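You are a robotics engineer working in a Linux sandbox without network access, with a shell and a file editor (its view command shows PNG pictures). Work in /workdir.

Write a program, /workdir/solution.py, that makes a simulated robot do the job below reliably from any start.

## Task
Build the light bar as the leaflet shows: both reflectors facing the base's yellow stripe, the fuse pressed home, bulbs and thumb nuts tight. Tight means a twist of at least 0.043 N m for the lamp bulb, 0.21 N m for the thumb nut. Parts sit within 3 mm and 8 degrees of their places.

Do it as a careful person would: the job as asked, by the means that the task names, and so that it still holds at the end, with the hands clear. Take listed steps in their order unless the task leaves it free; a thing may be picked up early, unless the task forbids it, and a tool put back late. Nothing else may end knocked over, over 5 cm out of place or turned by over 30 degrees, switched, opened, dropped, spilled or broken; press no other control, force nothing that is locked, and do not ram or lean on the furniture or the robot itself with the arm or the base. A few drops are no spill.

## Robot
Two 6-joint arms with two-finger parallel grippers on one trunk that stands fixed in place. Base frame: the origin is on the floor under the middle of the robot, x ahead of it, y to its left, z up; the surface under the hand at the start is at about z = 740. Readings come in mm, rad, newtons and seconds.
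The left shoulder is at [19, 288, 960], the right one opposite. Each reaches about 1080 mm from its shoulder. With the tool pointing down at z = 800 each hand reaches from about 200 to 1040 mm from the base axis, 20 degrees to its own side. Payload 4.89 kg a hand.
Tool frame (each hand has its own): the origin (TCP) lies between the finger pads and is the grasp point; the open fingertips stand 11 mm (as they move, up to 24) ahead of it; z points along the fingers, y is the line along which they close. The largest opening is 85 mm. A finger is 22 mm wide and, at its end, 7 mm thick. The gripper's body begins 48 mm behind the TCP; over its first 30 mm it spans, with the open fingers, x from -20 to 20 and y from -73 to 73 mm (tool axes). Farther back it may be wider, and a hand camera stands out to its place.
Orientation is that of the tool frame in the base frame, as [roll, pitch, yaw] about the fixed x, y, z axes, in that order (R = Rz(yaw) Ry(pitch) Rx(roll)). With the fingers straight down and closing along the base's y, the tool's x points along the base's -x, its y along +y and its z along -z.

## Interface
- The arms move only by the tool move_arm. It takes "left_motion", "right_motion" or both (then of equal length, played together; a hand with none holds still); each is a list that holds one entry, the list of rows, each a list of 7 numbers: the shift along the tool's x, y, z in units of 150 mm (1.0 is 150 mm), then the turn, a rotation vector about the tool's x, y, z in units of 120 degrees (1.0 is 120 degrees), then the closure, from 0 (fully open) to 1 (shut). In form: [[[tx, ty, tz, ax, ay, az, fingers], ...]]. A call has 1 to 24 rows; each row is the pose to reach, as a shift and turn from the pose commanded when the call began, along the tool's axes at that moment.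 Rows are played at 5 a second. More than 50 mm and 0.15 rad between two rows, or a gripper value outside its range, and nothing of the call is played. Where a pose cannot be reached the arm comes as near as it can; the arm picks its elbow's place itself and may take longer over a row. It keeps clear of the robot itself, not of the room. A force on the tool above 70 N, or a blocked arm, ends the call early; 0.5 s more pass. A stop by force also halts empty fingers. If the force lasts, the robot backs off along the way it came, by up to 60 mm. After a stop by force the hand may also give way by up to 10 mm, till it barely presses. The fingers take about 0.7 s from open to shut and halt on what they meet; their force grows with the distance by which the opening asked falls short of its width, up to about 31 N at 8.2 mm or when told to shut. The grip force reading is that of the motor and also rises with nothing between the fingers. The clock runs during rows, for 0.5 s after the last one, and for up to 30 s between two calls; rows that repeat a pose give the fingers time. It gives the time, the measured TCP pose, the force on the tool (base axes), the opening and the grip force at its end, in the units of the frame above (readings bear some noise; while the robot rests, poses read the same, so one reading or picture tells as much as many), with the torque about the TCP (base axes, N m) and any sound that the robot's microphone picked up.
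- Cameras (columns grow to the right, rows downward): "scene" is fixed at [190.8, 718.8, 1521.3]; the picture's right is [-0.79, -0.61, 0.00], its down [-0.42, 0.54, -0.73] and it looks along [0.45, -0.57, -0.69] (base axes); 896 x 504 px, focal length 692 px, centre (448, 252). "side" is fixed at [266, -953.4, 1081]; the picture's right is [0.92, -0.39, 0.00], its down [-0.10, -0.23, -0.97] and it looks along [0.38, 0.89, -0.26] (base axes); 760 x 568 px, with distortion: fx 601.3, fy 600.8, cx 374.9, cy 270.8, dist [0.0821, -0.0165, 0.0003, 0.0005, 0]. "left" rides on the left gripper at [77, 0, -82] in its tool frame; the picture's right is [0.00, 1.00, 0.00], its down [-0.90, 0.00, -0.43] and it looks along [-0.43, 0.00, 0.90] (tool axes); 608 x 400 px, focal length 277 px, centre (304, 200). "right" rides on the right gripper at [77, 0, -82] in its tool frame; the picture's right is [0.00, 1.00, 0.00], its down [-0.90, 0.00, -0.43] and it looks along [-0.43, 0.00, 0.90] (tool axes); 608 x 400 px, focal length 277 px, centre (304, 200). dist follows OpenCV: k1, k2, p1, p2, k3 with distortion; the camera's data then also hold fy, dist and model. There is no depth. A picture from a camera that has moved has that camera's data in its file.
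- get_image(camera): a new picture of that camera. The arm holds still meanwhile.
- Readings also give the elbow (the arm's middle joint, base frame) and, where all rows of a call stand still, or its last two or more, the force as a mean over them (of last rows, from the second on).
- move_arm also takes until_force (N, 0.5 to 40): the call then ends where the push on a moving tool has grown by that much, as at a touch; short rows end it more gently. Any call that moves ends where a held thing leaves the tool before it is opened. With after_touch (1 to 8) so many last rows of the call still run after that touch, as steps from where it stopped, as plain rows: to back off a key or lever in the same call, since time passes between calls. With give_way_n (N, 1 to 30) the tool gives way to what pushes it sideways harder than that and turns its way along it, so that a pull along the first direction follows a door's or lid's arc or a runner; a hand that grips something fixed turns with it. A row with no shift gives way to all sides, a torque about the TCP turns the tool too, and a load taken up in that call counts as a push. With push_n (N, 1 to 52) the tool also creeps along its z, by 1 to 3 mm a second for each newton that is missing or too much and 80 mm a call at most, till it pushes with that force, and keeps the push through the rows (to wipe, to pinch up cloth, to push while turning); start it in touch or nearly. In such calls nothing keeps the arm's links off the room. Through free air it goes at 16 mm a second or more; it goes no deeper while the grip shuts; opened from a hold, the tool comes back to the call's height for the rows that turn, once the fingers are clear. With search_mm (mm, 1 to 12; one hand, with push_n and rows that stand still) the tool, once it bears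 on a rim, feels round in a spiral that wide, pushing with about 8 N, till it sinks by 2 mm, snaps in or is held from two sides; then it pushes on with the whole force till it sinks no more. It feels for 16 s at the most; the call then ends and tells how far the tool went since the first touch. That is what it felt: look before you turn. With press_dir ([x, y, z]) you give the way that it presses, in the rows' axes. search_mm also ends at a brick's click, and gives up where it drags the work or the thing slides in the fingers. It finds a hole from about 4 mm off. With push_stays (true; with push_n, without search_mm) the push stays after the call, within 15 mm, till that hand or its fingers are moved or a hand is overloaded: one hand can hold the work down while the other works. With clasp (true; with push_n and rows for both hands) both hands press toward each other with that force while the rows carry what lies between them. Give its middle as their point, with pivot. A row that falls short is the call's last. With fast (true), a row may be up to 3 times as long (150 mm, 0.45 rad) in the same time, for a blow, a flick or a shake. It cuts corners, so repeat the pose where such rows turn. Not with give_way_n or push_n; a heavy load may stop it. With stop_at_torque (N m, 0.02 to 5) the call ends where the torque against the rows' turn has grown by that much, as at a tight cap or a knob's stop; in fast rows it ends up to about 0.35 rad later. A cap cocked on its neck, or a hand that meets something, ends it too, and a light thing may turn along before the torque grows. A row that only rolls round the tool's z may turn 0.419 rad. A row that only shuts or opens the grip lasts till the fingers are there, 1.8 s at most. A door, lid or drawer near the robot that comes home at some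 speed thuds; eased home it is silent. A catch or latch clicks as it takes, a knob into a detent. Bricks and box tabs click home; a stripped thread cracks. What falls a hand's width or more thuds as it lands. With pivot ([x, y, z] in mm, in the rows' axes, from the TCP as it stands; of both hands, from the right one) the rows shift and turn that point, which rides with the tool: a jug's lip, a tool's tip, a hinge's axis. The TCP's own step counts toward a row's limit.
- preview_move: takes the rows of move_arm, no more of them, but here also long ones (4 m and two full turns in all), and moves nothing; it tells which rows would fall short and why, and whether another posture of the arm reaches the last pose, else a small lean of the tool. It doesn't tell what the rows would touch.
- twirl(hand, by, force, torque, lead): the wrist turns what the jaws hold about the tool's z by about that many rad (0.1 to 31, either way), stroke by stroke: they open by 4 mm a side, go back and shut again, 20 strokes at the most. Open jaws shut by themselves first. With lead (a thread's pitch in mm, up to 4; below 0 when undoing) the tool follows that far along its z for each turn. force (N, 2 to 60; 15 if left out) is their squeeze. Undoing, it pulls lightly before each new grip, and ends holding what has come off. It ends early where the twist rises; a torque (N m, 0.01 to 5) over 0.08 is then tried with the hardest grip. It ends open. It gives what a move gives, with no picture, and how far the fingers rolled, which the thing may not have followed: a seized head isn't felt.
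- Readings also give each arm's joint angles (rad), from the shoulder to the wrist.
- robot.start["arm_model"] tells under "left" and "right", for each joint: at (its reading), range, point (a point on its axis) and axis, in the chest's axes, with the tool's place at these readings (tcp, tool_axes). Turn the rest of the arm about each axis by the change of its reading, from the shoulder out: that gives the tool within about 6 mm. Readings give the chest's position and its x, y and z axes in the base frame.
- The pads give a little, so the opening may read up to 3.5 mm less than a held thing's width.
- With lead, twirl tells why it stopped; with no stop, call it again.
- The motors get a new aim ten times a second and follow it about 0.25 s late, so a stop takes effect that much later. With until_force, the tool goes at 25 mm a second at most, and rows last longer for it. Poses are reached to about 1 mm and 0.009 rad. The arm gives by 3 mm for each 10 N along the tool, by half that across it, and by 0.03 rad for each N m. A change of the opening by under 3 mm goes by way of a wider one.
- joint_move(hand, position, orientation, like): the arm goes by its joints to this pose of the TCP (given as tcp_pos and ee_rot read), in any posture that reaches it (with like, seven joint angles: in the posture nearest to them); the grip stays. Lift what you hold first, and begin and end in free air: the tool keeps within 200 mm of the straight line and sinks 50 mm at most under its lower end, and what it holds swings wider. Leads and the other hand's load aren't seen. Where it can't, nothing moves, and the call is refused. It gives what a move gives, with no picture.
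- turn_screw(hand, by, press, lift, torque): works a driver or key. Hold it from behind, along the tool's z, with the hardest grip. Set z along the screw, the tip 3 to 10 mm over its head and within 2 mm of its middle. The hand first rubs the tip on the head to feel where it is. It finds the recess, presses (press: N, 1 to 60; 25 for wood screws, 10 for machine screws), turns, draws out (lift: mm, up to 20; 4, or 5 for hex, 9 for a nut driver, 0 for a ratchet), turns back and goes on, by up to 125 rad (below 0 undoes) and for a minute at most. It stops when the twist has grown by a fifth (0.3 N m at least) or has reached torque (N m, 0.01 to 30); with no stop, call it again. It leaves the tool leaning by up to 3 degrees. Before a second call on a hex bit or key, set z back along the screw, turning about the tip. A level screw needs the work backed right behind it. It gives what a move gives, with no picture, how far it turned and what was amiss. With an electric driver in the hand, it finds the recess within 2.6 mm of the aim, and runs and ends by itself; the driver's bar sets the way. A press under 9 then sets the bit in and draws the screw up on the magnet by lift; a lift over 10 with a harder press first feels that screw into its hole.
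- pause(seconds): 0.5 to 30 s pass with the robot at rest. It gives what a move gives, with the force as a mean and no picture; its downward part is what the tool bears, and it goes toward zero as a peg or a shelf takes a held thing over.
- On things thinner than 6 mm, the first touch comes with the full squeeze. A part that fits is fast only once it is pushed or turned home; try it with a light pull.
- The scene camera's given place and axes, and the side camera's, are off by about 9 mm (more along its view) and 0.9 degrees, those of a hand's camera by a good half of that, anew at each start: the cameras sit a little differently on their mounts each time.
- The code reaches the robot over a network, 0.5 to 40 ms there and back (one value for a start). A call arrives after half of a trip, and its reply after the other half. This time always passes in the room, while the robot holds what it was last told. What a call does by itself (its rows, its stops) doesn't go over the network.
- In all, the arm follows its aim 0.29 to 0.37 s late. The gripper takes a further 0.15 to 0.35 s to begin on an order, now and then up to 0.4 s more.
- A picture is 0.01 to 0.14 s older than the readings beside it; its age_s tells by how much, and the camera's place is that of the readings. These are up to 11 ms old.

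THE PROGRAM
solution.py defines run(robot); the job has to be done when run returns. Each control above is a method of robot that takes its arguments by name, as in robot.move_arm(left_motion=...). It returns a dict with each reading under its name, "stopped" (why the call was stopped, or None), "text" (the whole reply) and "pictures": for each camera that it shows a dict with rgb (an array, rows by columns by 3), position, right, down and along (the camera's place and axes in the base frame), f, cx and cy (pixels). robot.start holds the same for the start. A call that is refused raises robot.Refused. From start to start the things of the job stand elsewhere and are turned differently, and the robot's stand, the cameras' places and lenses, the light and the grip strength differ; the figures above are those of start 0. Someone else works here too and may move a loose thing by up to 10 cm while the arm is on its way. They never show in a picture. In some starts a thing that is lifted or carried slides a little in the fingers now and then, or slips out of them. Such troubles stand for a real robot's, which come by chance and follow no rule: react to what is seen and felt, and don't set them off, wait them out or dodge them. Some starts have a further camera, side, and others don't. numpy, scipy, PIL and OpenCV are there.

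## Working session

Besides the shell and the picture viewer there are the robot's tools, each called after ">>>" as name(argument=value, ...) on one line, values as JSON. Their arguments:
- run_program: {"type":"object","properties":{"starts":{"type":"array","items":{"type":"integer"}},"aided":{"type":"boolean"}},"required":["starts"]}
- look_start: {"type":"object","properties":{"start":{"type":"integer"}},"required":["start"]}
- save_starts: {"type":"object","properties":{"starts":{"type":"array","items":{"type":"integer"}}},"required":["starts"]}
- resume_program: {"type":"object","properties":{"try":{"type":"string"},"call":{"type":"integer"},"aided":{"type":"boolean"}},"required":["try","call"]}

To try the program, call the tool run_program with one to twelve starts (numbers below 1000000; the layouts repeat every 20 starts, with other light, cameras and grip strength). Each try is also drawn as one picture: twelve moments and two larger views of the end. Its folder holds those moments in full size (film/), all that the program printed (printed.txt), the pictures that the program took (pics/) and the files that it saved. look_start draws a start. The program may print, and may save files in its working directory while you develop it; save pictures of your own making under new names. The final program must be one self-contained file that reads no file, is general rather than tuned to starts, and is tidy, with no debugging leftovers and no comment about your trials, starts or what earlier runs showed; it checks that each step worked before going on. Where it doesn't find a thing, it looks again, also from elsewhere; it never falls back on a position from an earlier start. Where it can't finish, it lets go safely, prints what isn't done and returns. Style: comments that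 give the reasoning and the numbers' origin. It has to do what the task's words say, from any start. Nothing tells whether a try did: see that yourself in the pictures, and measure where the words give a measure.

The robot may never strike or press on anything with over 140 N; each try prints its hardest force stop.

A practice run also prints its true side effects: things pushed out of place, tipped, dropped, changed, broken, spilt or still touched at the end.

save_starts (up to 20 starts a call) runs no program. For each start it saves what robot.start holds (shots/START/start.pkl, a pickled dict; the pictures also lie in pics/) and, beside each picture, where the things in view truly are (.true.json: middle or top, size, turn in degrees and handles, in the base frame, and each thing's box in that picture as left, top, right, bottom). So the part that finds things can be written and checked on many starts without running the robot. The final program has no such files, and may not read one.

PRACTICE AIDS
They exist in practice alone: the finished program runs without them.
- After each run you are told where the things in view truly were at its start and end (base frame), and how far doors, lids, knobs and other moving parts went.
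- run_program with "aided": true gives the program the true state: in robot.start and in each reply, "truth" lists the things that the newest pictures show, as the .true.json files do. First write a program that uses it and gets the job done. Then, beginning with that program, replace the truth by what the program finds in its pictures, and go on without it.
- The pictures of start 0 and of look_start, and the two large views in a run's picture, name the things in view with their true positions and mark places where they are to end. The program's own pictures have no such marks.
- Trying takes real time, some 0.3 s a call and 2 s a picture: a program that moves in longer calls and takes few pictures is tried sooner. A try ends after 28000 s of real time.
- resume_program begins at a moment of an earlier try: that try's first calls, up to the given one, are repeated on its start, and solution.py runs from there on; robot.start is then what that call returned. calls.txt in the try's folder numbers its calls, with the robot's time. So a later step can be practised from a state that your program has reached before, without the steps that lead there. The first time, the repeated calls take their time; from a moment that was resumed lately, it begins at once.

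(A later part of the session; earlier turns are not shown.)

```bash
cd /workdir && cat src/f_fit.py src/g_arm.py
```

```text
def equations(shape, T, sights, reach):
    """Least-squares terms for a shift and turn of a shape about its middle (base axes),
    followed by those for a shift and turn of the camera on its mount."""
    H, g = np.zeros((12, 12)), np.zeros(12)
    for view, index in sights:
        edges, camera = view.seek(shape, T, index, reach), view.camera
        slopes, weights = view.slopes(edges), trust(edges, reach)
        J = np.c_[slopes, np.cross(edges.points - apply(T, shape.middle), slopes), -slopes @ camera[:3, :3],
                  -np.cross(edges.points - camera[:3, 3], slopes) @ camera[:3, :3]]
        H += J.T @ (J * weights[:, None])
        g += J.T @ (weights * edges.offset)
    return H, g


def sights_of(shape, T, views, others=()):
    """The views that show a shape, each with the edge points that it shows."""
    return [(view, index) for view in views if len(index := view.visible(shape, T, others))]


# How far a fit may take a thing from its guessed pose: mm along, and rad about, x, y and z.
LEVEL = 20, 20, 1e-3, 1e-5, 1e-5, 0.3
LOOSE = 10, 10, 5, 0.2, 0.2, 0.3


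def fit(shape, T, views, spread=LEVEL, reaches=(4, 3, 2, 1.5, 1.5), others=(), axes=None):
    """Move a shape onto its edges in the pictures. The spread holds at and along the pose axes."""
    axes = shift(*apply(T, shape.middle)) if axes is None else axes
    stiffness, moved = np.diag(1 / np.square(spread)), np.zeros(6)
    for number, reach in enumerate(reaches):
        if number % 3 == 0:
            sights = sights_of(shape, T, views, others)
        H, g = equations(shape, T, sights, reach)
        rot, lever = axes[:3, :3], apply(T, shape.middle) - axes[:3, 3]
        B = np.block([[rot, np.cross(rot.T, lever).T], [np.zeros((3, 3)), rot]])
        step = np.linalg.solve(B.T @ H[:6, :6] @ B + stiffness, B.T @ g[:6] - stiffness @ moved)
        moved += step
        T = axes @ shift(*step[:3]) @ turn(*step[3:]) @ inv(axes) @ T
    return T


def edge_match(shape, T, views, others=()):
    """The share of a shape's edges that the pictures show where they should be."""
    found, sought = 0.0, 20.0  # so that a few pixels' worth prove nothing
    for view, index in sights_of(shape, T, views, others):
        pixel = norm(view.camera[:3, 3] - apply(T, shape.middle)) / view.f
        tolerance = max(1.0, 0.7 / pixel)
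        edges = view.seek(shape, T, index, round(3 * tolerance) / 2)
        found += np.sum(edges.span * edges.clear / (1 + (edges.offset / tolerance) ** 4))
        sought += edges.span.sum()
    return found / sought


def colour_match(shape, T, views, others=(), unseen=0.0):
    """The share of a shape's skin that has its proper colour in the pictures."""
    points, normals, owner = (column[:400] for column in shape.skin)
    found, sought = 10 * unseen, 10.0
    for view in views:
        facing = np.sum(normals * unit(apply(inv(T), view.camera[:3, 3]) - points), 1)
        index = np.flatnonzero(facing > 0.2)
        index = index[view.unhidden(apply(T, points[index]), [(shape, T), *others])]
        for colour in set(shape.colours[owner[index]]):
            some = index[shape.colours[owner[index]] == colour]
            found += facing[some] @ likeness(view.hues(view.sample(view.project(apply(T, points[some])))), colour)
            sought += facing[some].sum()
    return found / sought


def match(shape, T, views, others=()):
    return edge_match(shape, T, views, others) * np.sqrt(colour_match(shape, T, views, others))


def refine(kind, T, views, others=(), leeway=0.0, loose=False):
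    """Fit a thing that may be some mm off a guess. Gives its pose, and how well the pictures show it there.

    One picture tells height and tilt poorly, so these are left as guessed. With loose they
    are fitted as well, and taken if they explain the pictures clearly better.
    """
    shape = kind.shape
    if not views:
        return T, 0.0
    pixel = min(norm(view.camera[:3, 3] - apply(T, shape.middle)) / view.f for view in views)
    reaches = 4, 3, 2, 1.5, 1.5
    wide = tuple(reach for reach in (16, 12, 9, 6, 6) if reach < leeway / pixel) + reaches

    def best_of(poses):
        return max(((U, match(shape, U, views, others)) for U in poses), key=lambda pair: pair[1])

    def spun(U):
        """A gear's turn shows only in its two thin pins, and a dome's only in which end is closed."""
        if kind is GEAR:
            return max((U @ turn(z=angle) for angle in deg(np.arange(-90, 90, 3))),
                       key=lambda V: edge_match(GEAR_PINS, V, views, others))
        if kind in DOME_ENDS:
            closed, other = (colour_match(DOME_ENDS[kind], V, views, [(shape, U), *others], 0.5) for V in (U, U @ HALF))
            return U @ HALF if other > closed + 0.2 else U
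        return U

    def fitted(spread, starts):
        poses = [fit(shape, U, views, spread, first, others) for U in starts for first in {wide, reaches}]
        return best_of([fit(shape, spun(best_of(poses)[0]), views, spread, (1.5, 1.5), others)])

    best = fitted(LEVEL, [T])
    if loose:
        other = fitted(LOOSE, [T, best[0]])
        if other[1] > best[1] + 0.08 and not alike(kind, other[0], best[0], 1.2, deg(2.5)):
            return other
    return best


def best_views(shape, T, views, others=(), count=5):
    """Those views that show the most of a shape, and from nearest."""
    points = apply(T, shape.skin[0][:12])
    merits = [len(view.unhidden(points, others)) / norm(view.camera[:3, 3] - points[0]) for view in views]
    return [views[k] for k in np.argsort(merits)[::-1][:count] if merits[k] > 0]


DOME_ENDS = {kind: Shape([prism(rect(100, 50) + [0, 30], 76, 77, kind.shape.colours[0], at=ALONG_X)]) for kind in (RED, AMBER)}
GEAR_PINS = Shape(GEAR.shape.solids[2:])
BASE_OUTLINE = Shape([BASE.shape.solids[0], prism(rect(31, 12.8), RIM, SOCKET_TOP, "white", at=SOCKET)], 4.0)


def calibrate(views, base):
    """Find how a camera sits on its hand, from its views of the base from all round. Gives the base's pose."""
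    mounting = views[0].mounting
    stiffness = np.diag(1 / np.square([10, 10, 1e-3, 1e-6, 1e-6, 0.1, 5, 5, 5, 0.01, 0.01, 0.01]))
    # The base's many inner edges could be mistaken for each other, so the bare outline comes first.
    for shape, reaches in ((BASE_OUTLINE, (20, 14, 10, 7, 5, 3, 2)), (BASE.shape, (2, 1.5, 1.5, 1, 1))):
        for reach in reaches:
            H, g = equations(shape, base, sights_of(shape, base, views), reach)
            step = np.linalg.solve(H + stiffness, g)
            base = shift(*step[:3]) @ about(apply(base, shape.middle), turn(*step[3:6])) @ base
            mounting.offset = mounting.offset @ shift(*step[6:9]) @ turn(*step[9:])
    mounting.slack = 3
    for view in views:
        view.mask_hand()
    return base


# ---------------------------------------------------------------------------
# Finding things
# ---------------------------------------------------------------------------

BENCH = 740.0


@cache
def stencil(kind, rest):
    """What a lying thing looks like from above: for each colour and height, points with weights.
    They count for it on its upper faces, and against it just outside its outline."""
    shape, T = kind.shape, kind.rests[rest]
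    eye = apply(inv(T), [0, 0, 3000])
    points, normals, owner = (column[:6000] for column in shape.skin)
    up = np.flatnonzero(normals @ T[2, :3] > 0.3)
    up = up[~shape.hides(eye, points[up])]
    rim = shape.facing(eye)
    outward = unit((sum(shape.normals)[rim] @ T[:3, :3].T) * [1, 1, 0])
    halo = apply(T, shape.points[rim]) + max(4, shape.radius / 15) * outward
    outside = ~shape.hides(eye, apply(inv(T), halo * [1, 1, 0] - [0, 0, 2])) & ~shape.hides(eye, shape.points[rim])
    places, weights, colours = [apply(T, points[up])], [np.full(len(up), 1 / len(up))], [shape.colours[owner[up]]]
    for colour in sorted(set(colours[0])):  # each sums to nought, so that a plain patch of it scores nothing
        beside = outside & (shape.colours[shape.solid[rim]] == colour)
        places.append(halo[beside if beside.any() else outside])
        weights.append(np.full(len(places[-1]), -np.mean(colours[0] == colour) / len(places[-1])))
        colours.append(np.full(len(places[-1]), colour))
    places, weights, colours = map(np.concatenate, (places, weights, colours))
    colours[np.isin(colours, ("steel", "chrome"))] = "white"  # from above they mirror the ceiling
    step = 5 if shape.radius < 100 else 15
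    levels = np.round(places[:, 2] / step) * step
    groups = {key: (colours == key[0]) & (levels == key[1]) for key in set(zip(colours, levels)) if key[1] < 115}
    return {key: (places[some, :2], weights[some]) for key, some in groups.items() if abs(weights[some]).sum() > 0.004}


class Chart:
    """A patch of the bench, with the colours from several pictures laid over level planes above it.
    At a surface's true height the pictures agree; at other heights they blur."""

    def __init__(self, views, low, high, cell=2.0):
        self.views, self.low, self.cell = views, np.array(low, float), cell
        self.size = tuple(np.ceil((high - self.low) / cell).astype(int))
        self.tints, self.seen, self.layers = {}, {}, {}

    def laid(self, pictures, height):
        total = np.zeros(self.size[::-1], np.float32)
        plane = np.array([[self.cell, 0, self.low[0]], [0, self.cell, self.low[1]], [0, 0, BENCH + height], [0, 0, 1]])
        for view, picture in zip(self.views, pictures):
            lens = np.array([[view.f, 0, view.centre[0]], [0, view.f, view.centre[1]], [0, 0, 1]])
            total += cv2.warpPerspective(picture, lens @ inv(view.camera)[:3] @ plane, self.size,
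                                         flags=cv2.INTER_LINEAR | cv2.WARP_INVERSE_MAP)
        return total / 255

    def layer(self, colour, height):
        if colour not in self.tints:
            self.tints[colour] = [np.uint8(255 * likeness(view.hues(view.tone), colour)) * view.free
                                  for view in self.views]
        if height not in self.seen:
            self.seen[height] = self.laid([255 * view.free for view in self.views], height)
        if (colour, height) not in self.layers:
            self.layers[colour, height] = self.laid(self.tints[colour], height) / (self.seen[height] + 0.4)
        return self.layers[colour, height]

    def outline(self):
        """The corners of the bench top, as far as it lies in the patch."""
        green = cv2.morphologyEx(np.uint8(self.layer("bench", 0) > 0.4), cv2.MORPH_OPEN, disc(3))
        contour = max(cv2.findContours(green, cv2.RETR_EXTERNAL, cv2.CHAIN_APPROX_SIMPLE)[0], key=cv2.contourArea)
        return np.float32(self.low + self.cell * cv2.convexHull(contour)[:, 0])

    def guesses(self, kind, rests, count, allowed=lambda kind, T: True, ground=0):
        """The likeliest rough poses of a kind of thing, among those that a test allows."""
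        half = int(1.1 * kind.shape.radius / self.cell) + 4
        peaks = []
        for rest in rests:
            fold = kind.fold if abs(kind.rests[rest][2, 2]) > 0.999 else 1
            yaws = np.arange(0, 360 / fold, 15 if kind.shape.radius < 60 else 6) if fold else [0]
            for yaw in deg(yaws):
                score = 0
                for (colour, level), (points, weights) in stencil(kind, rest).items():
                    cells = np.round(points @ turn(z=yaw)[:2, :2].T / self.cell).astype(int) + half
                    kernel = np.zeros((2 * half + 1,) * 2, np.float32)
                    np.add.at(kernel, (cells[:, 1], cells[:, 0]), weights)
                    score += cv2.filter2D(self.layer(colour, level + ground), -1, kernel, borderType=cv2.BORDER_CONSTANT)
                rows, columns = np.nonzero((score > 0.1) & (score == cv2.dilate(score, np.ones((9, 9)))))
                peaks += [(score[row, column], self.low + self.cell * np.array([column, row]), yaw, rest)
                          for row, column in zip(rows, columns)]
        poses = []
        for _, place, yaw, rest in sorted(peaks, key=lambda peak: -peak[0]):
            T = shift(*place, BENCH + ground) @ turn(z=yaw) @ kind.rests[rest]
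            if not any(alike(kind, T, U, 12, deg(35)) for U in poses) and allowed(kind, T):
                poses.append(T)
                if len(poses) == count:
                    break
        return poses


def twins(kind, T, steps=12):
    """The poses that cannot be told from T; for a round thing, so many of them."""
    count = kind.fold or steps
    return [T @ turn(z=2 * np.pi * k / count) for k in range(count)]


def alike(kind, A, B, distance, angle):
    if norm(apply(A, kind.shape.middle) - apply(B, kind.shape.middle)) > distance:
        return False
    return (min(gap(A, U)[1] for U in twins(kind, B)) if kind.fold else tilt_of(inv(A) @ B)) <= angle


# ---------------------------------------------------------------------------
# The arms
# ---------------------------------------------------------------------------

class Trouble(Exception):
    """A step did not go as it should."""


class Arm:
    """One arm: what it can reach, where it is, and the calls that move it."""

    STEP, SWING = 45.0, 0.135  # a row may go 50 mm and 0.15 rad
    SCATTER = 0.45  # mm on each axis, by which a move misses the pose that was asked for

    def __init__(self, robot, side):
        self.robot, self.side = robot, side
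        self.sign = 1 if side == "left" else -1
        model = robot.start["arm_model"][side]
        points, axes = np.array(model["point"]), np.array(model["axis"])
        self.root = points[0] @ np.array(robot.start["chest axes"]) + robot.start["chest position"]
        self.offset = (points[6] - points[0]) @ axes[1]
        self.upper, self.fore = (norm(np.cross(points[b] - points[a], axes[1])) for a, b in ((1, 3), (3, 4)))
        self.knuckle = abs((points[6] - points[4]) @ axes[5])
        self.length = abs((model["tcp"] - points[5]) @ axes[6])
        self.roll_limit = model["range"][6][1] - 0.12
        self.mounting = Mounting()
        self.bias = EYE  # the camera's data tell the tool's pose better than the readings do
        self.closure = 0.0
        self.load, self.in_hand = None, EYE  # the thing that it holds, and that thing's pose in the tool frame
        self.read(robot.start)
        self.aim, self.doubt = self.pose, self.SCATTER ** 2

    # The arm is built like a UR5: upper arm and forearm swing in one upright plane.

    def wrist(self, at, along):
        """The wrist's middle, the normal of the arm's plane, and the last link's direction."""
        middle = at - self.length * along
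        x, y, _ = middle - self.root
        bearing = np.arctan2(y, x) - np.arcsin(np.clip(self.offset / np.hypot(x, y), -1, 1))
        normal = np.array([-np.sin(bearing), np.cos(bearing), 0])
        return middle, normal, unit(cross(along, normal))

    def roll(self, T):
        """The last joint's angle at a pose, apart from its sign."""
        ahead = self.wrist(T[:3, 3], T[:3, 2])[2]
        return np.arctan2(-ahead @ T[:3, 1], -ahead @ T[:3, 0])

    def reaches(self, T):
        """Whether the arm gets there with its elbow still bent and its wrist off its stops."""
        middle, normal, ahead = self.wrist(T[:3, 3], T[:3, 2])
        span = middle - self.knuckle * ahead - self.offset * normal - self.root
        return (230 < norm(span) < self.upper + self.fore - 10 and abs(normal @ T[:3, 2]) < 0.9
                and abs(np.arctan2(-ahead @ T[:3, 1], -ahead @ T[:3, 0])) < self.roll_limit)

    def links(self, T):
        """Points round the wrist and the lower forearm, which are about 110 mm thick."""
        middle, normal, ahead = self.wrist(T[:3, 3], T[:3, 2])
        knuckle = middle - self.knuckle * ahead
        end = knuckle - self.offset * normal
        spine = np.array([middle, knuckle, (knuckle + end) / 2, end, end + 100 * unit(self.root - end)])
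        return (spine[:, None] + 60 * np.r_[np.eye(3), -np.eye(3)]).reshape(-1, 3)

    def line(self, A, B, step=STEP):
        """Poses from A to B, a row apart. The wrist rolls the way that does not pass its stops."""
        rolls = self.roll(A), self.roll(B)

        def between(t):
            at, along = (1 - t) * A[:3, 3] + t * B[:3, 3], unit((1 - t) * A[:3, 2] + t * B[:3, 2])
            ahead = self.wrist(at, along)[2]
            level = pose(np.array([-ahead, cross(ahead, along), along]).T, at)
            return level @ turn(z=-(1 - t) * rolls[0] - t * rolls[1])

        marks = [between(t) for t in np.linspace(0, 1, 5)]
        rows = 4 * np.max([gap(a, b) for a, b in zip(marks, marks[1:])] / np.array([step, self.SWING]))
        return [between(t) for t in np.linspace(0, 1, int(rows) + 2)[1:]]

    # Calls

    def read(self, reply):
        self.reply = reply
        self.reading = pose(Rotation.from_euler("xyz", reply[self.side + "_ee_rot"]).as_matrix(),
                            reply[self.side + "_tcp_pos"])
        self.width = reply[self.side + "_grip_width"]
        self.force = np.array(reply[self.side + "_wrist_force"])

    @property
    def pose(self):
        return self.biased(self.reading, self.bias)

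    @staticmethod
    def biased(T, bias):
        return pose(bias[:3, :3] @ T[:3, :3], bias[:3, 3] + T[:3, 3])

    def call(self, name, **arguments):
        """A call after which only the readings tell what pose the robot aims at."""
        self.read(getattr(self.robot, name)(**arguments))
        self.aim, self.doubt = self.pose, self.SCATTER ** 2
        return self.reply

    def pause(self, seconds=0.5):
        self.read(self.robot.pause(seconds=seconds))

    def play(self, poses, **options):
        """Move through poses, one to a row. Gives why the arm stopped early, or None."""
        for first in range(0, len(poses), 22):  # so that no row turns by over half a turn
            batch = poses[first:first + 22]
            steps = [inv(self.aim) @ T for T in batch]
            rows = [[*map(float, S[:3, 3] / 150), *map(float, rotvec(S) / deg(120)), self.closure] for S in steps]
            # Rows count from the pose last aimed at. It is not read out, so it is tracked
            # from the readings, which scatter round it.
            doubt = self.doubt + 0.01 + (0.002 * norm(steps[-1][:3, 3])) ** 2
            stopped = self.call("move_arm", **{self.side + "_motion": [rows]}, **options)["stopped"]
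            if stopped:
                return stopped
            if gap(self.pose, batch[-1])[0] < 3 and "push_n" not in options:
                self.aim[:3, 3] += (batch[-1] - self.aim)[:3, 3] * self.SCATTER ** 2 / (doubt + self.SCATTER ** 2)
                self.doubt = 1 / (1 / doubt + 1 / self.SCATTER ** 2)
        return None

    def follow(self, poses):
        """Go through free air. The arm lags after a long way, and is then sent to the last pose again."""
        stopped = self.play(poses + poses[-1:])
        if not stopped and 3 < gap(self.pose, poses[-1])[0] < 25:
            stopped = self.play(self.line(self.aim, poses[-1]))
        distance, angle = gap(self.pose, poses[-1])
        if stopped or distance > 6 or angle > 0.05:
            raise Trouble(f"the {self.side} arm did not get to its pose ({stopped or 'out of reach'})")

    def move(self, T, step=STEP):
        self.follow(self.line(self.aim, T, step))

    def feel(self, T, force=4):
        """Go slowly toward a pose. Gives whether the tool met something on the way."""
        return bool(self.play(self.line(self.aim, T, 20), until_force=force))

    def push(self, depth, force, **options):
        """Creep straight down by up to a depth, till the tool bears a force. Unlike a move, this adds no scatter."""
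        rows = min(22, 3 + int(depth / 3))  # it creeps at 16 mm a second, and there are 5 rows to a second
        self.play([self.aim] * rows, push_n=force, press_dir=[float(v) for v in -self.aim[2, :3]], **options)

    def settle(self, T, within=0.4):
        """Correct the pose until the readings are that near to it in x and y."""
        for _ in range(12):
            miss = (self.pose - T)[:3, 3]
            if norm(miss[:2]) < within and abs(miss[2]) < 0.9 and gap(self.pose, T)[1] < 0.009:
                break
            self.move(T if gap(self.pose, T)[1] > 0.006 else pose(self.aim[:3, :3], T[:3, 3]))
            within *= 1.06

    def fingers(self, width):
        self.closure = float(np.clip(1 - width / OPEN, 0, 1))
        aim, doubt = self.aim, self.doubt
        self.play([aim, aim])
        self.aim, self.doubt = aim, doubt

    def look(self):
        self.pause()  # a picture is up to 0.14 s older than its camera's data
        view = View(self.robot.get_image(camera=self.side)["pictures"][self.side], self.mounting, self.width)
        before = self.pose
        self.bias = pose(view.tool[:3, :3] @ self.reading[:3, :3].T, (view.tool - self.reading)[:3, 3])
        self.aim = self.pose @ inv(before) @ self.aim
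        return view
```

```bash
cd /workdir && cat src/h_world.py src/i_plan.py
```

```text
# ---------------------------------------------------------------------------
# What is known of the bench, and how the hands get about over it
# ---------------------------------------------------------------------------

class Thing:
    """A thing with its last known pose."""

    def __init__(self, kind):
        self.kind, self.pose = kind, None
        self.lost = True
        self.seated = False


class Relief:
    """How high things stand on the bench, as a map with cells of 1 mm. Whatever is above it can rise freely."""

    LOW, SIZE = np.array([150, -900]), np.array([1150, 1800])

    def __init__(self, bodies):
        top = np.full(self.SIZE, BENCH, np.float32)
        for shape, T in bodies:
            points = apply(T, shape.cloud)
            np.maximum.at(top, self.cells(points), np.float32(points[:, 2]))
        self.maps = {0: cv2.morphologyEx(top, cv2.MORPH_CLOSE, np.ones((5, 5)))}

    def cells(self, points):
        return tuple(np.clip(points[:, :2] - self.LOW, 0, self.SIZE - 1).astype(int).T)

    def headroom(self, points, margin):
        """By how much some points clear all that stands within a margin of them."""
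        if margin not in self.maps:
            self.maps[margin] = cv2.dilate(self.maps[0], disc(min(margin, 4)), iterations=max(1, int(margin / 4)))
        return np.min(points[:, 2] - self.maps[margin][self.cells(points)])


class Bench:
    def __init__(self):
        self.base, self.leaflet, self.holder = Thing(BASE), Thing(LEAFLET), Thing(HOLDER)
        self.parts = [Thing(kind) for kind in PARTS for _ in range(kind.count)]
        self.things = [self.base, self.leaflet, self.holder, *self.parts]
        self.outline = None

    def bodies(self, *but):
        return [(thing.kind.shape, thing.pose) for thing in self.things if not thing.lost and thing not in but]

    def relief(self, *but):
        return Relief(self.bodies(*but))

    def inside(self, point):
        """How far a point lies within the bench's edges."""
        return cv2.pointPolygonTest(self.outline, (float(point[0]), float(point[1])), True)

    def place(self, thing, T):
        """Note where a thing has been seen. The base is loose too, and takes its parts along."""
        if thing is self.base:
            for part in self.parts:
                if part.seated:
                    part.pose = T @ inv(thing.pose) @ part.pose
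        thing.pose, thing.lost = T, False


BERTH, CLEAR = 20, 15  # mm kept beside and under a travelling hand, which cuts corners


def clear_height(arm, T, cloud, relief):
    """How high the tool must be to travel at a pose; the cloud is the hand with its load."""
    return T[2, 3] + max(0.0, CLEAR - relief.headroom(np.r_[apply(T, cloud), arm.links(T)], BERTH))


class Pilot:
    """Takes the hands from place to place. One works at a time, while the other waits at its own side."""

    def __init__(self, robot, bench):
        self.bench = bench
        self.arms = [Arm(robot, "left"), Arm(robot, "right")]
        self.parked = set()

    def park(self, arm):
        if arm not in self.parked:
            self.fly(arm, tool_pose((420, arm.sign * 560, 1050)))
            self.parked.add(arm)

    def travel(self, arm, goal):
        """Go to a pose, or to as near above it as is safe at speed."""
        self.park(self.arms[arm is self.arms[0]])
        self.parked.discard(arm)
        self.fly(arm, goal)

    def rise(self, arm):
        self.fly(arm, arm.aim)

    def fly(self, arm, goal):
        """Go straight up, and then over things no higher than needed: what slips out should not fall far."""
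        relief, cloud = self.bench.relief(arm.load), hand_cloud(round(np.clip(arm.width, 0, OPEN)))
        if arm.load:
            cloud = np.r_[cloud, apply(arm.in_hand, arm.load.kind.shape.points)]
        path = [arm.aim] + arm.line(arm.aim, goal, 35)
        for _ in range(12):
            heights = np.array([clear_height(arm, T, cloud, relief) for T in path])
            heights = np.maximum.reduce([heights, np.r_[heights[1:], 0], np.r_[0, heights[:-2], 0]])
            ridge = np.minimum(np.maximum.accumulate(heights), np.maximum.accumulate(heights[::-1])[::-1])
            stations = [at_height(T, z) for T, z in zip(path, ridge)]
            beyond = [k for k, T in enumerate(stations) if not arm.reaches(T)]
            for k in beyond:  # the higher the hand, the less far it reaches
                path[k] = shift(*5 * unit((arm.root - path[k][:3, 3])[:2])) @ path[k]
            if not beyond:
                break
        free = at_height(arm.aim, clear_height(arm, arm.aim, cloud, relief))
        poses = arm.line(arm.aim, free, 12) + [free]
        for A, B in zip([free] + stations, stations):
            poses += arm.line(A, B)
        arm.follow(poses)


# ---------------------------------------------------------------------------
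# Choosing grips
# ---------------------------------------------------------------------------

# The pads meet a part either side of a point, closing along its y turned by yaw, across a width.
# Their tips pass the point by up to a bite, and stay above the height low, under which the seat is in the way.
# Before and after, they stand open by play more. The tool may lean about the line of closing, by these degrees.
Pinch = namedtuple("Pinch", "point yaw width bite low play leans cost", defaults=[0, 16, (0, -12, 12, -24, 24), 0])
Move = namedtuple("Move", "cost arm pinch start grip goal")

ACROSS = np.pi / 2
STEEP = np.cos(deg(58))  # a hand that leans farther brings its wrist too near the bench
WIDE = 0, -10, 10, -20, 20, -30, 30, -40, 40
ROUND = tuple(range(-170, 181, 10))
DOME_PINCHES = [Pinch((7.5, 0, 102), 0, 10, 8, 93.5, 20, WIDE), Pinch((7.5, 0, 102), ACROSS, 72, 8, 93.5, 13, WIDE, 0.8)]
PINCHES = {
    BUSH: [Pinch((0, 0, 5), 0, 32.6, 4)],
    GEAR: [Pinch((0, 0, 5), deg(yaw), 55, 4, cost=abs(yaw) / 200) for yaw in (0, -45, 45, 90)],
    MOTOR: [Pinch((0, 18.5, 12), ACROSS, 24, 6, 4.5, 12, WIDE), Pinch((0, 18.5, 15), 0, 30, 4, 10.5, 9, WIDE, 0.4)],
    BULB: [Pinch((0, 0, 32), 0, 19, 7, leans=ROUND)],
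    REFLECTOR: [Pinch((0, 7, 51), ACROSS, 52, 9)],
    FUSE: [Pinch((0, 0, 21), ACROSS, 29, 6, 4, 10, ROUND), Pinch((0, 0, 21), 0, 9, 6, 10, 12, ROUND)],
    MIRROR: [Pinch((0, 0, 61), 0, 26, 7, leans=ROUND)],
    RED: DOME_PINCHES,
    AMBER: DOME_PINCHES,
    COVER: [Pinch((0, 0, 95), 0, 10, 6, 88, 14, WIDE), Pinch((0, 0, 95), ACROSS, 38, 6, 88, 14, WIDE, 0.8)],
    NUT: [Pinch((0, 0, 11), 0, 27, 5, 5, 12)],
}


def bite_above(T, floor):
    """How far the fingertips, 22 mm wide, may go on from a pose and still clear a floor by 1.5 mm."""
    return (T[2, 3] - floor - 1.5 - 11 * abs(T[2, 0])) / -T[2, 2] if T[2, 2] < -STEEP else np.inf


def strain(arm, T):
    """How awkward a tool pose is. The fingers have to point downward, and to close about level."""
    if T[2, 2] > -STEEP or abs(T[2, 1]) > 0.4 or arm.sign * T[1, 3] < -320 or not arm.reaches(T):
        return np.inf
    return 1.5 * (np.pi - tilt_of(T)) + 0.03 * arm.roll(T) ** 2 + max(0.0, -arm.sign * T[1, 3]) / 800


class Planner:
    """Finds the arm and grip with which one thing gets from a pose to another."""

    def __init__(self, pilot, thing):
        self.pilot, self.kind = pilot, thing.kind
        self.relief = pilot.bench.relief(thing)

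    def squeeze(self, arm, pinch, T, grip):
        """A cost for how near to other things the hand comes when it grips the thing at pose T."""
        tool, cloud = T @ grip, hand_cloud(round(min(OPEN, pinch.width + pinch.play)))
        points = np.r_[apply(tool, cloud), arm.links(tool)]
        body = np.r_[cloud[:, 2] < -10, np.ones(len(points) - len(cloud))]  # only the fingers may come close from above
        for margin, cost in ((8, 0.0), (4, 0.3), (1.5, 1.2)):
            if self.relief.headroom(points - np.outer(body, [0, 0, margin]), margin) > 0.3:
                laden = np.r_[cloud, apply(inv(grip), self.kind.shape.points)]
                top = max(clear_height(arm, tool, laden, self.relief), tool[2, 3] + 35)
                return cost if arm.reaches(at_height(tool, top)) else np.inf
        return np.inf

    def picks(self, start, upright):
        """All reachable ways to grip the thing, with their strain."""
        floor = max(BENCH, self.kind.bottom(start))
        for pinch in PINCHES[self.kind]:
            for lean, flip in itertools.product((0,) if upright else pinch.leans, (0, np.pi)):
                touch = tool_pose(pinch.point, pinch.yaw, deg(lean)) @ turn(z=flip)
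                for T in twins(self.kind, start, 24):
                    if (T @ touch)[2, 2] < -STEEP:
                        bite = min(pinch.bite, bite_above(T @ touch, floor), bite_above(touch, pinch.low))
                        grip = touch @ shift(z=round(bite, 1) - tip_of(pinch.width))
                        blind = 0.5 * (self.kind is REFLECTOR and flip > 0)  # from behind, its shell hides its foot
                        for arm in self.pilot.arms:
                            yield Move(strain(arm, T @ grip) + pinch.cost + blind, arm, pinch, T, grip, None)

    def ending(self, move, goal):
        """The cost of the best way to set the thing down at a goal with a move's grip, and its pose there."""
        best = np.inf, goal
        options = [(strain(move.arm, T @ move.grip), T) for T in twins(self.kind, goal)]
        for cost, T in sorted(options, key=lambda option: option[0]):
            if cost < best[0] and (cost := cost + self.squeeze(move.arm, move.pinch, T, move.grip)) < best[0]:
                best = cost, T
        return best

    def direct(self, start, goal, upright=False, limit=np.inf):
        """The best single move, or None. With upright, the tool must lie along the thing's axis."""
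        best, endings = None, {}
        for move in sorted(self.picks(start, upright), key=lambda move: move.cost):
            if move.cost >= limit:
                break
            key = move.arm, move.grip.tobytes()
            if key not in endings:
                endings[key] = self.ending(move, goal)
            cost = move.cost + endings[key][0]
            if cost < limit and (cost := cost + self.squeeze(move.arm, move.pinch, move.start, move.grip)) < limit:
                best, limit = move._replace(cost=cost, goal=endings[key][1]), cost
        return best

    def spots(self, near):
        """A few free places on the bench, the roomy ones near a point first."""
        bench, size = self.pilot.bench, self.kind.shape.radius
        room = cv2.distanceTransform(np.uint8(self.relief.maps[0] < BENCH + 1), cv2.DIST_L2, 5)
        grid = np.mgrid[380:900:15, -600:601:15].reshape(2, -1).T
        room = np.minimum(room[self.relief.cells(grid)], [2 * bench.inside(point) - 50 for point in grid]) - size
        spots = []
        for k in np.argsort(norm(grid - near, axis=1) / 6 - np.minimum(room, 50)):
            if room[k] > 12 and bench.inside(grid[k]) > size and all(norm(grid[k] - spot) > 70 for spot in spots):
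                spots.append(grid[k])
        return spots[:10]

    def halts(self, start, goal):
        """Groups of poses in which the thing can be set down, to be gripped anew or by the other hand."""
        holder = self.pilot.bench.holder
        if self.kind in STANDS and not holder.lost and tilt_of(start) > deg(30):
            yield [holder.pose @ stand for stand in STANDS[self.kind]]
        for spot in self.spots(goal[:2, 3] * [0.8, 0.5]):
            yield [shift(*spot, BENCH) @ turn(z=deg(yaw)) @ rest for rest in self.kind.steady
                   for yaw in range(0, 360 if tilt_of(rest) > 0.1 else 360 // (self.kind.fold or 8), 45)]

    def next_move(self, start, goal, upright):
        """The move to the goal, or else the first of two."""
        best = self.direct(start, goal, upright)
        limit = best.cost - 2.5 if best else np.inf  # what the risks of another grip are worth
        for halts in self.halts(start, goal) if limit > 1 else ():
            for halt in halts:
                first = self.direct(start, halt, limit=limit)
                second = first and self.direct(halt, goal, upright, limit - first.cost)
                if second:
                    best, limit = first, first.cost + second.cost
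            if limit < 3.5:
                break
        if not best:
            raise Trouble(f"neither hand can take the {self.kind.name} to its place")
        return best
```

```bash
cd /workdir && cat src/j_scout.py
```

```text
# ---------------------------------------------------------------------------
# Looking round
# ---------------------------------------------------------------------------

SURE, LIKELY = 0.42, 0.27  # matches above which a thing is there, and is worth a closer look


def footprint(shape, T):
    return cv2.convexHull(np.float32(apply(T, shape.corners)[:, :2]))


class Scout:
    """Finds the things with the hand cameras, which are far more exact than the fixed ones once calibrated."""

    HEIGHT = 1020  # for the tool while the bench is unknown: its tips then clear the leaflet, the tallest thing

    def __init__(self, pilot):
        self.pilot, self.bench = pilot, pilot.bench

    def picture(self, arm, T):
        self.pilot.travel(arm, T)
        if arm.closure and not arm.load:
            arm.fingers(OPEN)
        return arm.look()

    def gaze(self, arm, point, yaw, distance, lean=0.0, lowest=0.0):
        """The views, one or none, that an arm can get of a point with its camera on a given side."""
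        T = tool_pose((0, 0, 0), yaw, lean)
        T = shift(*point - apply(T @ MOUNT, [0, 0, distance])) @ T
        x, y = unit((arm.root - point)[:2])
        for angle in deg(np.arange(0, 44, 4)):  # far points are looked at aslant
            U = about(point, turn(-angle * y, angle * x)) @ T
            U = at_height(U, max(U[2, 3], lowest))
            if arm.reaches(U):
                return [self.picture(arm, U)]
        return []

    def overview(self, arm, offset=(0, 0)):
        """Pictures of one half of the bench. Every place shows in several, in case something hides it."""
        views = []
        for x, y, yaw in ((-130, 90, 0), (-130, 330, 0), (-10, 430, 0), (-10, 220, 0),
                          (110, 220, 0), (130, 400, 0), (90, 400, -90), (-90, 330, -90)):
            x, y = self.bench.base.pose[:2, 3] + [x, arm.sign * y] + offset
            poses = (tool_pose((x - back, y, self.HEIGHT), arm.sign * deg(yaw), deg(-10 if yaw else back / 8 - 10))
                     for back in range(0, 300, 10))
            views += [self.picture(arm, T) for T in itertools.islice(filter(arm.reaches, poses), 1)]
        return views

    def close_ups(self, point, yaws=(0, -80, 80), distance=250):
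        arm = min(self.pilot.arms, key=lambda arm: norm(arm.root - point) + 150 * (arm in self.pilot.parked))
        return [view for yaw in yaws for view in self.gaze(arm, point, deg(yaw), distance, deg(-10))]

    def spot_base(self, views):
        """The base's rough pose, or None. Only the white socket tells one end from the other."""
        chart, socket = Chart(views, (350, -600), (1250, 600), 4), Shape(BASE_OUTLINE.solids[1:])
        poses = [fit(BASE_OUTLINE, T, views, reaches=(10, 6, 4, 3)) for T in chart.guesses(BASE, [0], 3)]
        poses = [T for T in poses if edge_match(BASE_OUTLINE, T, views) > 0.25]
        best = max(poses, key=lambda T: colour_match(socket, T, views), default=None)
        return best if poses and colour_match(socket, best, views) > 0.2 else None

    def find_base(self, arm):
        for x, y in ((690, 40), (600, 160), (720, -100), (740, 200)):
            base = self.spot_base([self.picture(arm, tool_pose((x, arm.sign * y, self.HEIGHT + 20), 0, deg(-8)))])
            if base is not None:
                return base
        raise Trouble("the base is not to be seen")

    def survey(self):
        """Calibrate both cameras on the base, and find everything on the bench."""
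        bench, views = self.bench, []
        for arm in self.pilot.arms:
            if bench.base.lost:
                bench.place(bench.base, self.find_base(arm))
            own = self.overview(arm)
            point = bench.base.pose[:3, 3] + [0, arm.sign * 75, FLOOR]
            for yaw, lean in ((-130, -10), (-75, 0), (0, 15), (0, -15), (90, 0), (165, -10)):
                own += self.gaze(arm, point, -arm.sign * deg(yaw), 260, deg(lean), BENCH + STUD_TOP + 40)
            bench.place(bench.base, calibrate(own, bench.base.pose))
            note("calibrated", arm.side, arm.mounting.offset[:3, 3], rotvec(arm.mounting.offset) * 1000, edge_match(BASE.shape, bench.base.pose, own))
            if edge_match(BASE.shape, bench.base.pose, own) < SURE:
                raise Trouble(f"the {arm.side} camera could not be calibrated")
            views += own
        middle = bench.base.pose[:2, 3]
        chart = Chart(views, middle - [400, 800], middle + [500, 800], 4)
        bench.outline = chart.outline()
        self.identify([bench.leaflet], chart, False)
        if bench.leaflet.lost:
            raise Trouble("the leaflet is not to be seen")
        self.search(views)

    def vacant(self, kind, T):
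        """Whether a thing can lie there: on this bench, and not in another one. Small ones may lie on others."""
        point = apply(T, kind.shape.middle)
        for thing in self.bench.things:
            if not thing.lost and cv2.pointPolygonTest(footprint(thing.kind.shape, thing.pose), point[:2].tolist(), True) > 0:
                if kind is not FUSE or thing.kind in (BASE, LEAFLET):
                    return False
        return self.bench.inside(point) > 5

    def judge(self, kind, T, views):
        others = self.bench.bodies()
        views = best_views(kind.shape, T, views, others, 12 if kind.shape.radius > 100 else 5)
        return refine(kind, T, views, others, kind.shape.radius / 9, kind is FUSE)

    def identify(self, things, chart, may_move=True):
        """Find lost things on a chart, the large ones first. Doubtful finds get a closer look."""
        doubts = []
        for kind in dict.fromkeys(thing.kind for thing in things):
            wanted = [thing for thing in things if thing.kind is kind]
            guesses = chart.guesses(kind, range(len(kind.rests)), 3 * len(wanted) + 3, self.vacant)
            finds = sorted((self.judge(kind, T, chart.views) for T in guesses), key=lambda find: -find[1])
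            note("finds", kind.name, [(T[:3, 3].round().tolist(), round(float(m), 2)) for T, m in finds])
            for T, merit in finds:
                if wanted and merit > SURE and self.vacant(kind, T):
                    self.bench.place(wanted.pop(), T)
                elif wanted and merit > LIKELY:
                    doubts.append((wanted, kind, T))
        for wanted, kind, T in doubts if may_move else ():
            if wanted and self.vacant(kind, T):
                T, merit = self.judge(kind, T, self.close_ups(apply(T, kind.shape.middle)))
                note("doubt", kind.name, T[:3, 3], merit)
                if merit > SURE and self.vacant(kind, T):
                    self.bench.place(wanted.pop(), T)

    def search(self, views=()):
        """Look for all that is lost: round its last place, and then over the whole bench, from new places each time."""
        bench = self.bench

        def lost():
            return sorted((thing for thing in bench.things if thing.lost), key=lambda thing: -thing.kind.shape.radius)

        for thing in lost():
            if thing.lost and thing.pose is not None:
                point = np.r_[thing.pose[:2, 3], BENCH]
                self.identify(lost(), Chart(self.close_ups(point, distance=330), point[:2] - 200, point[:2] + 200))
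        for offset in ((0, 0), (-60, 50), (40, -70)):
            if any(thing.lost for thing in bench.parts):
                views = views or [view for arm in self.pilot.arms for view in self.overview(arm, offset)]
                self.identify(lost(), Chart(views, bench.outline.min(0), bench.outline.max(0)))
                views = ()
```

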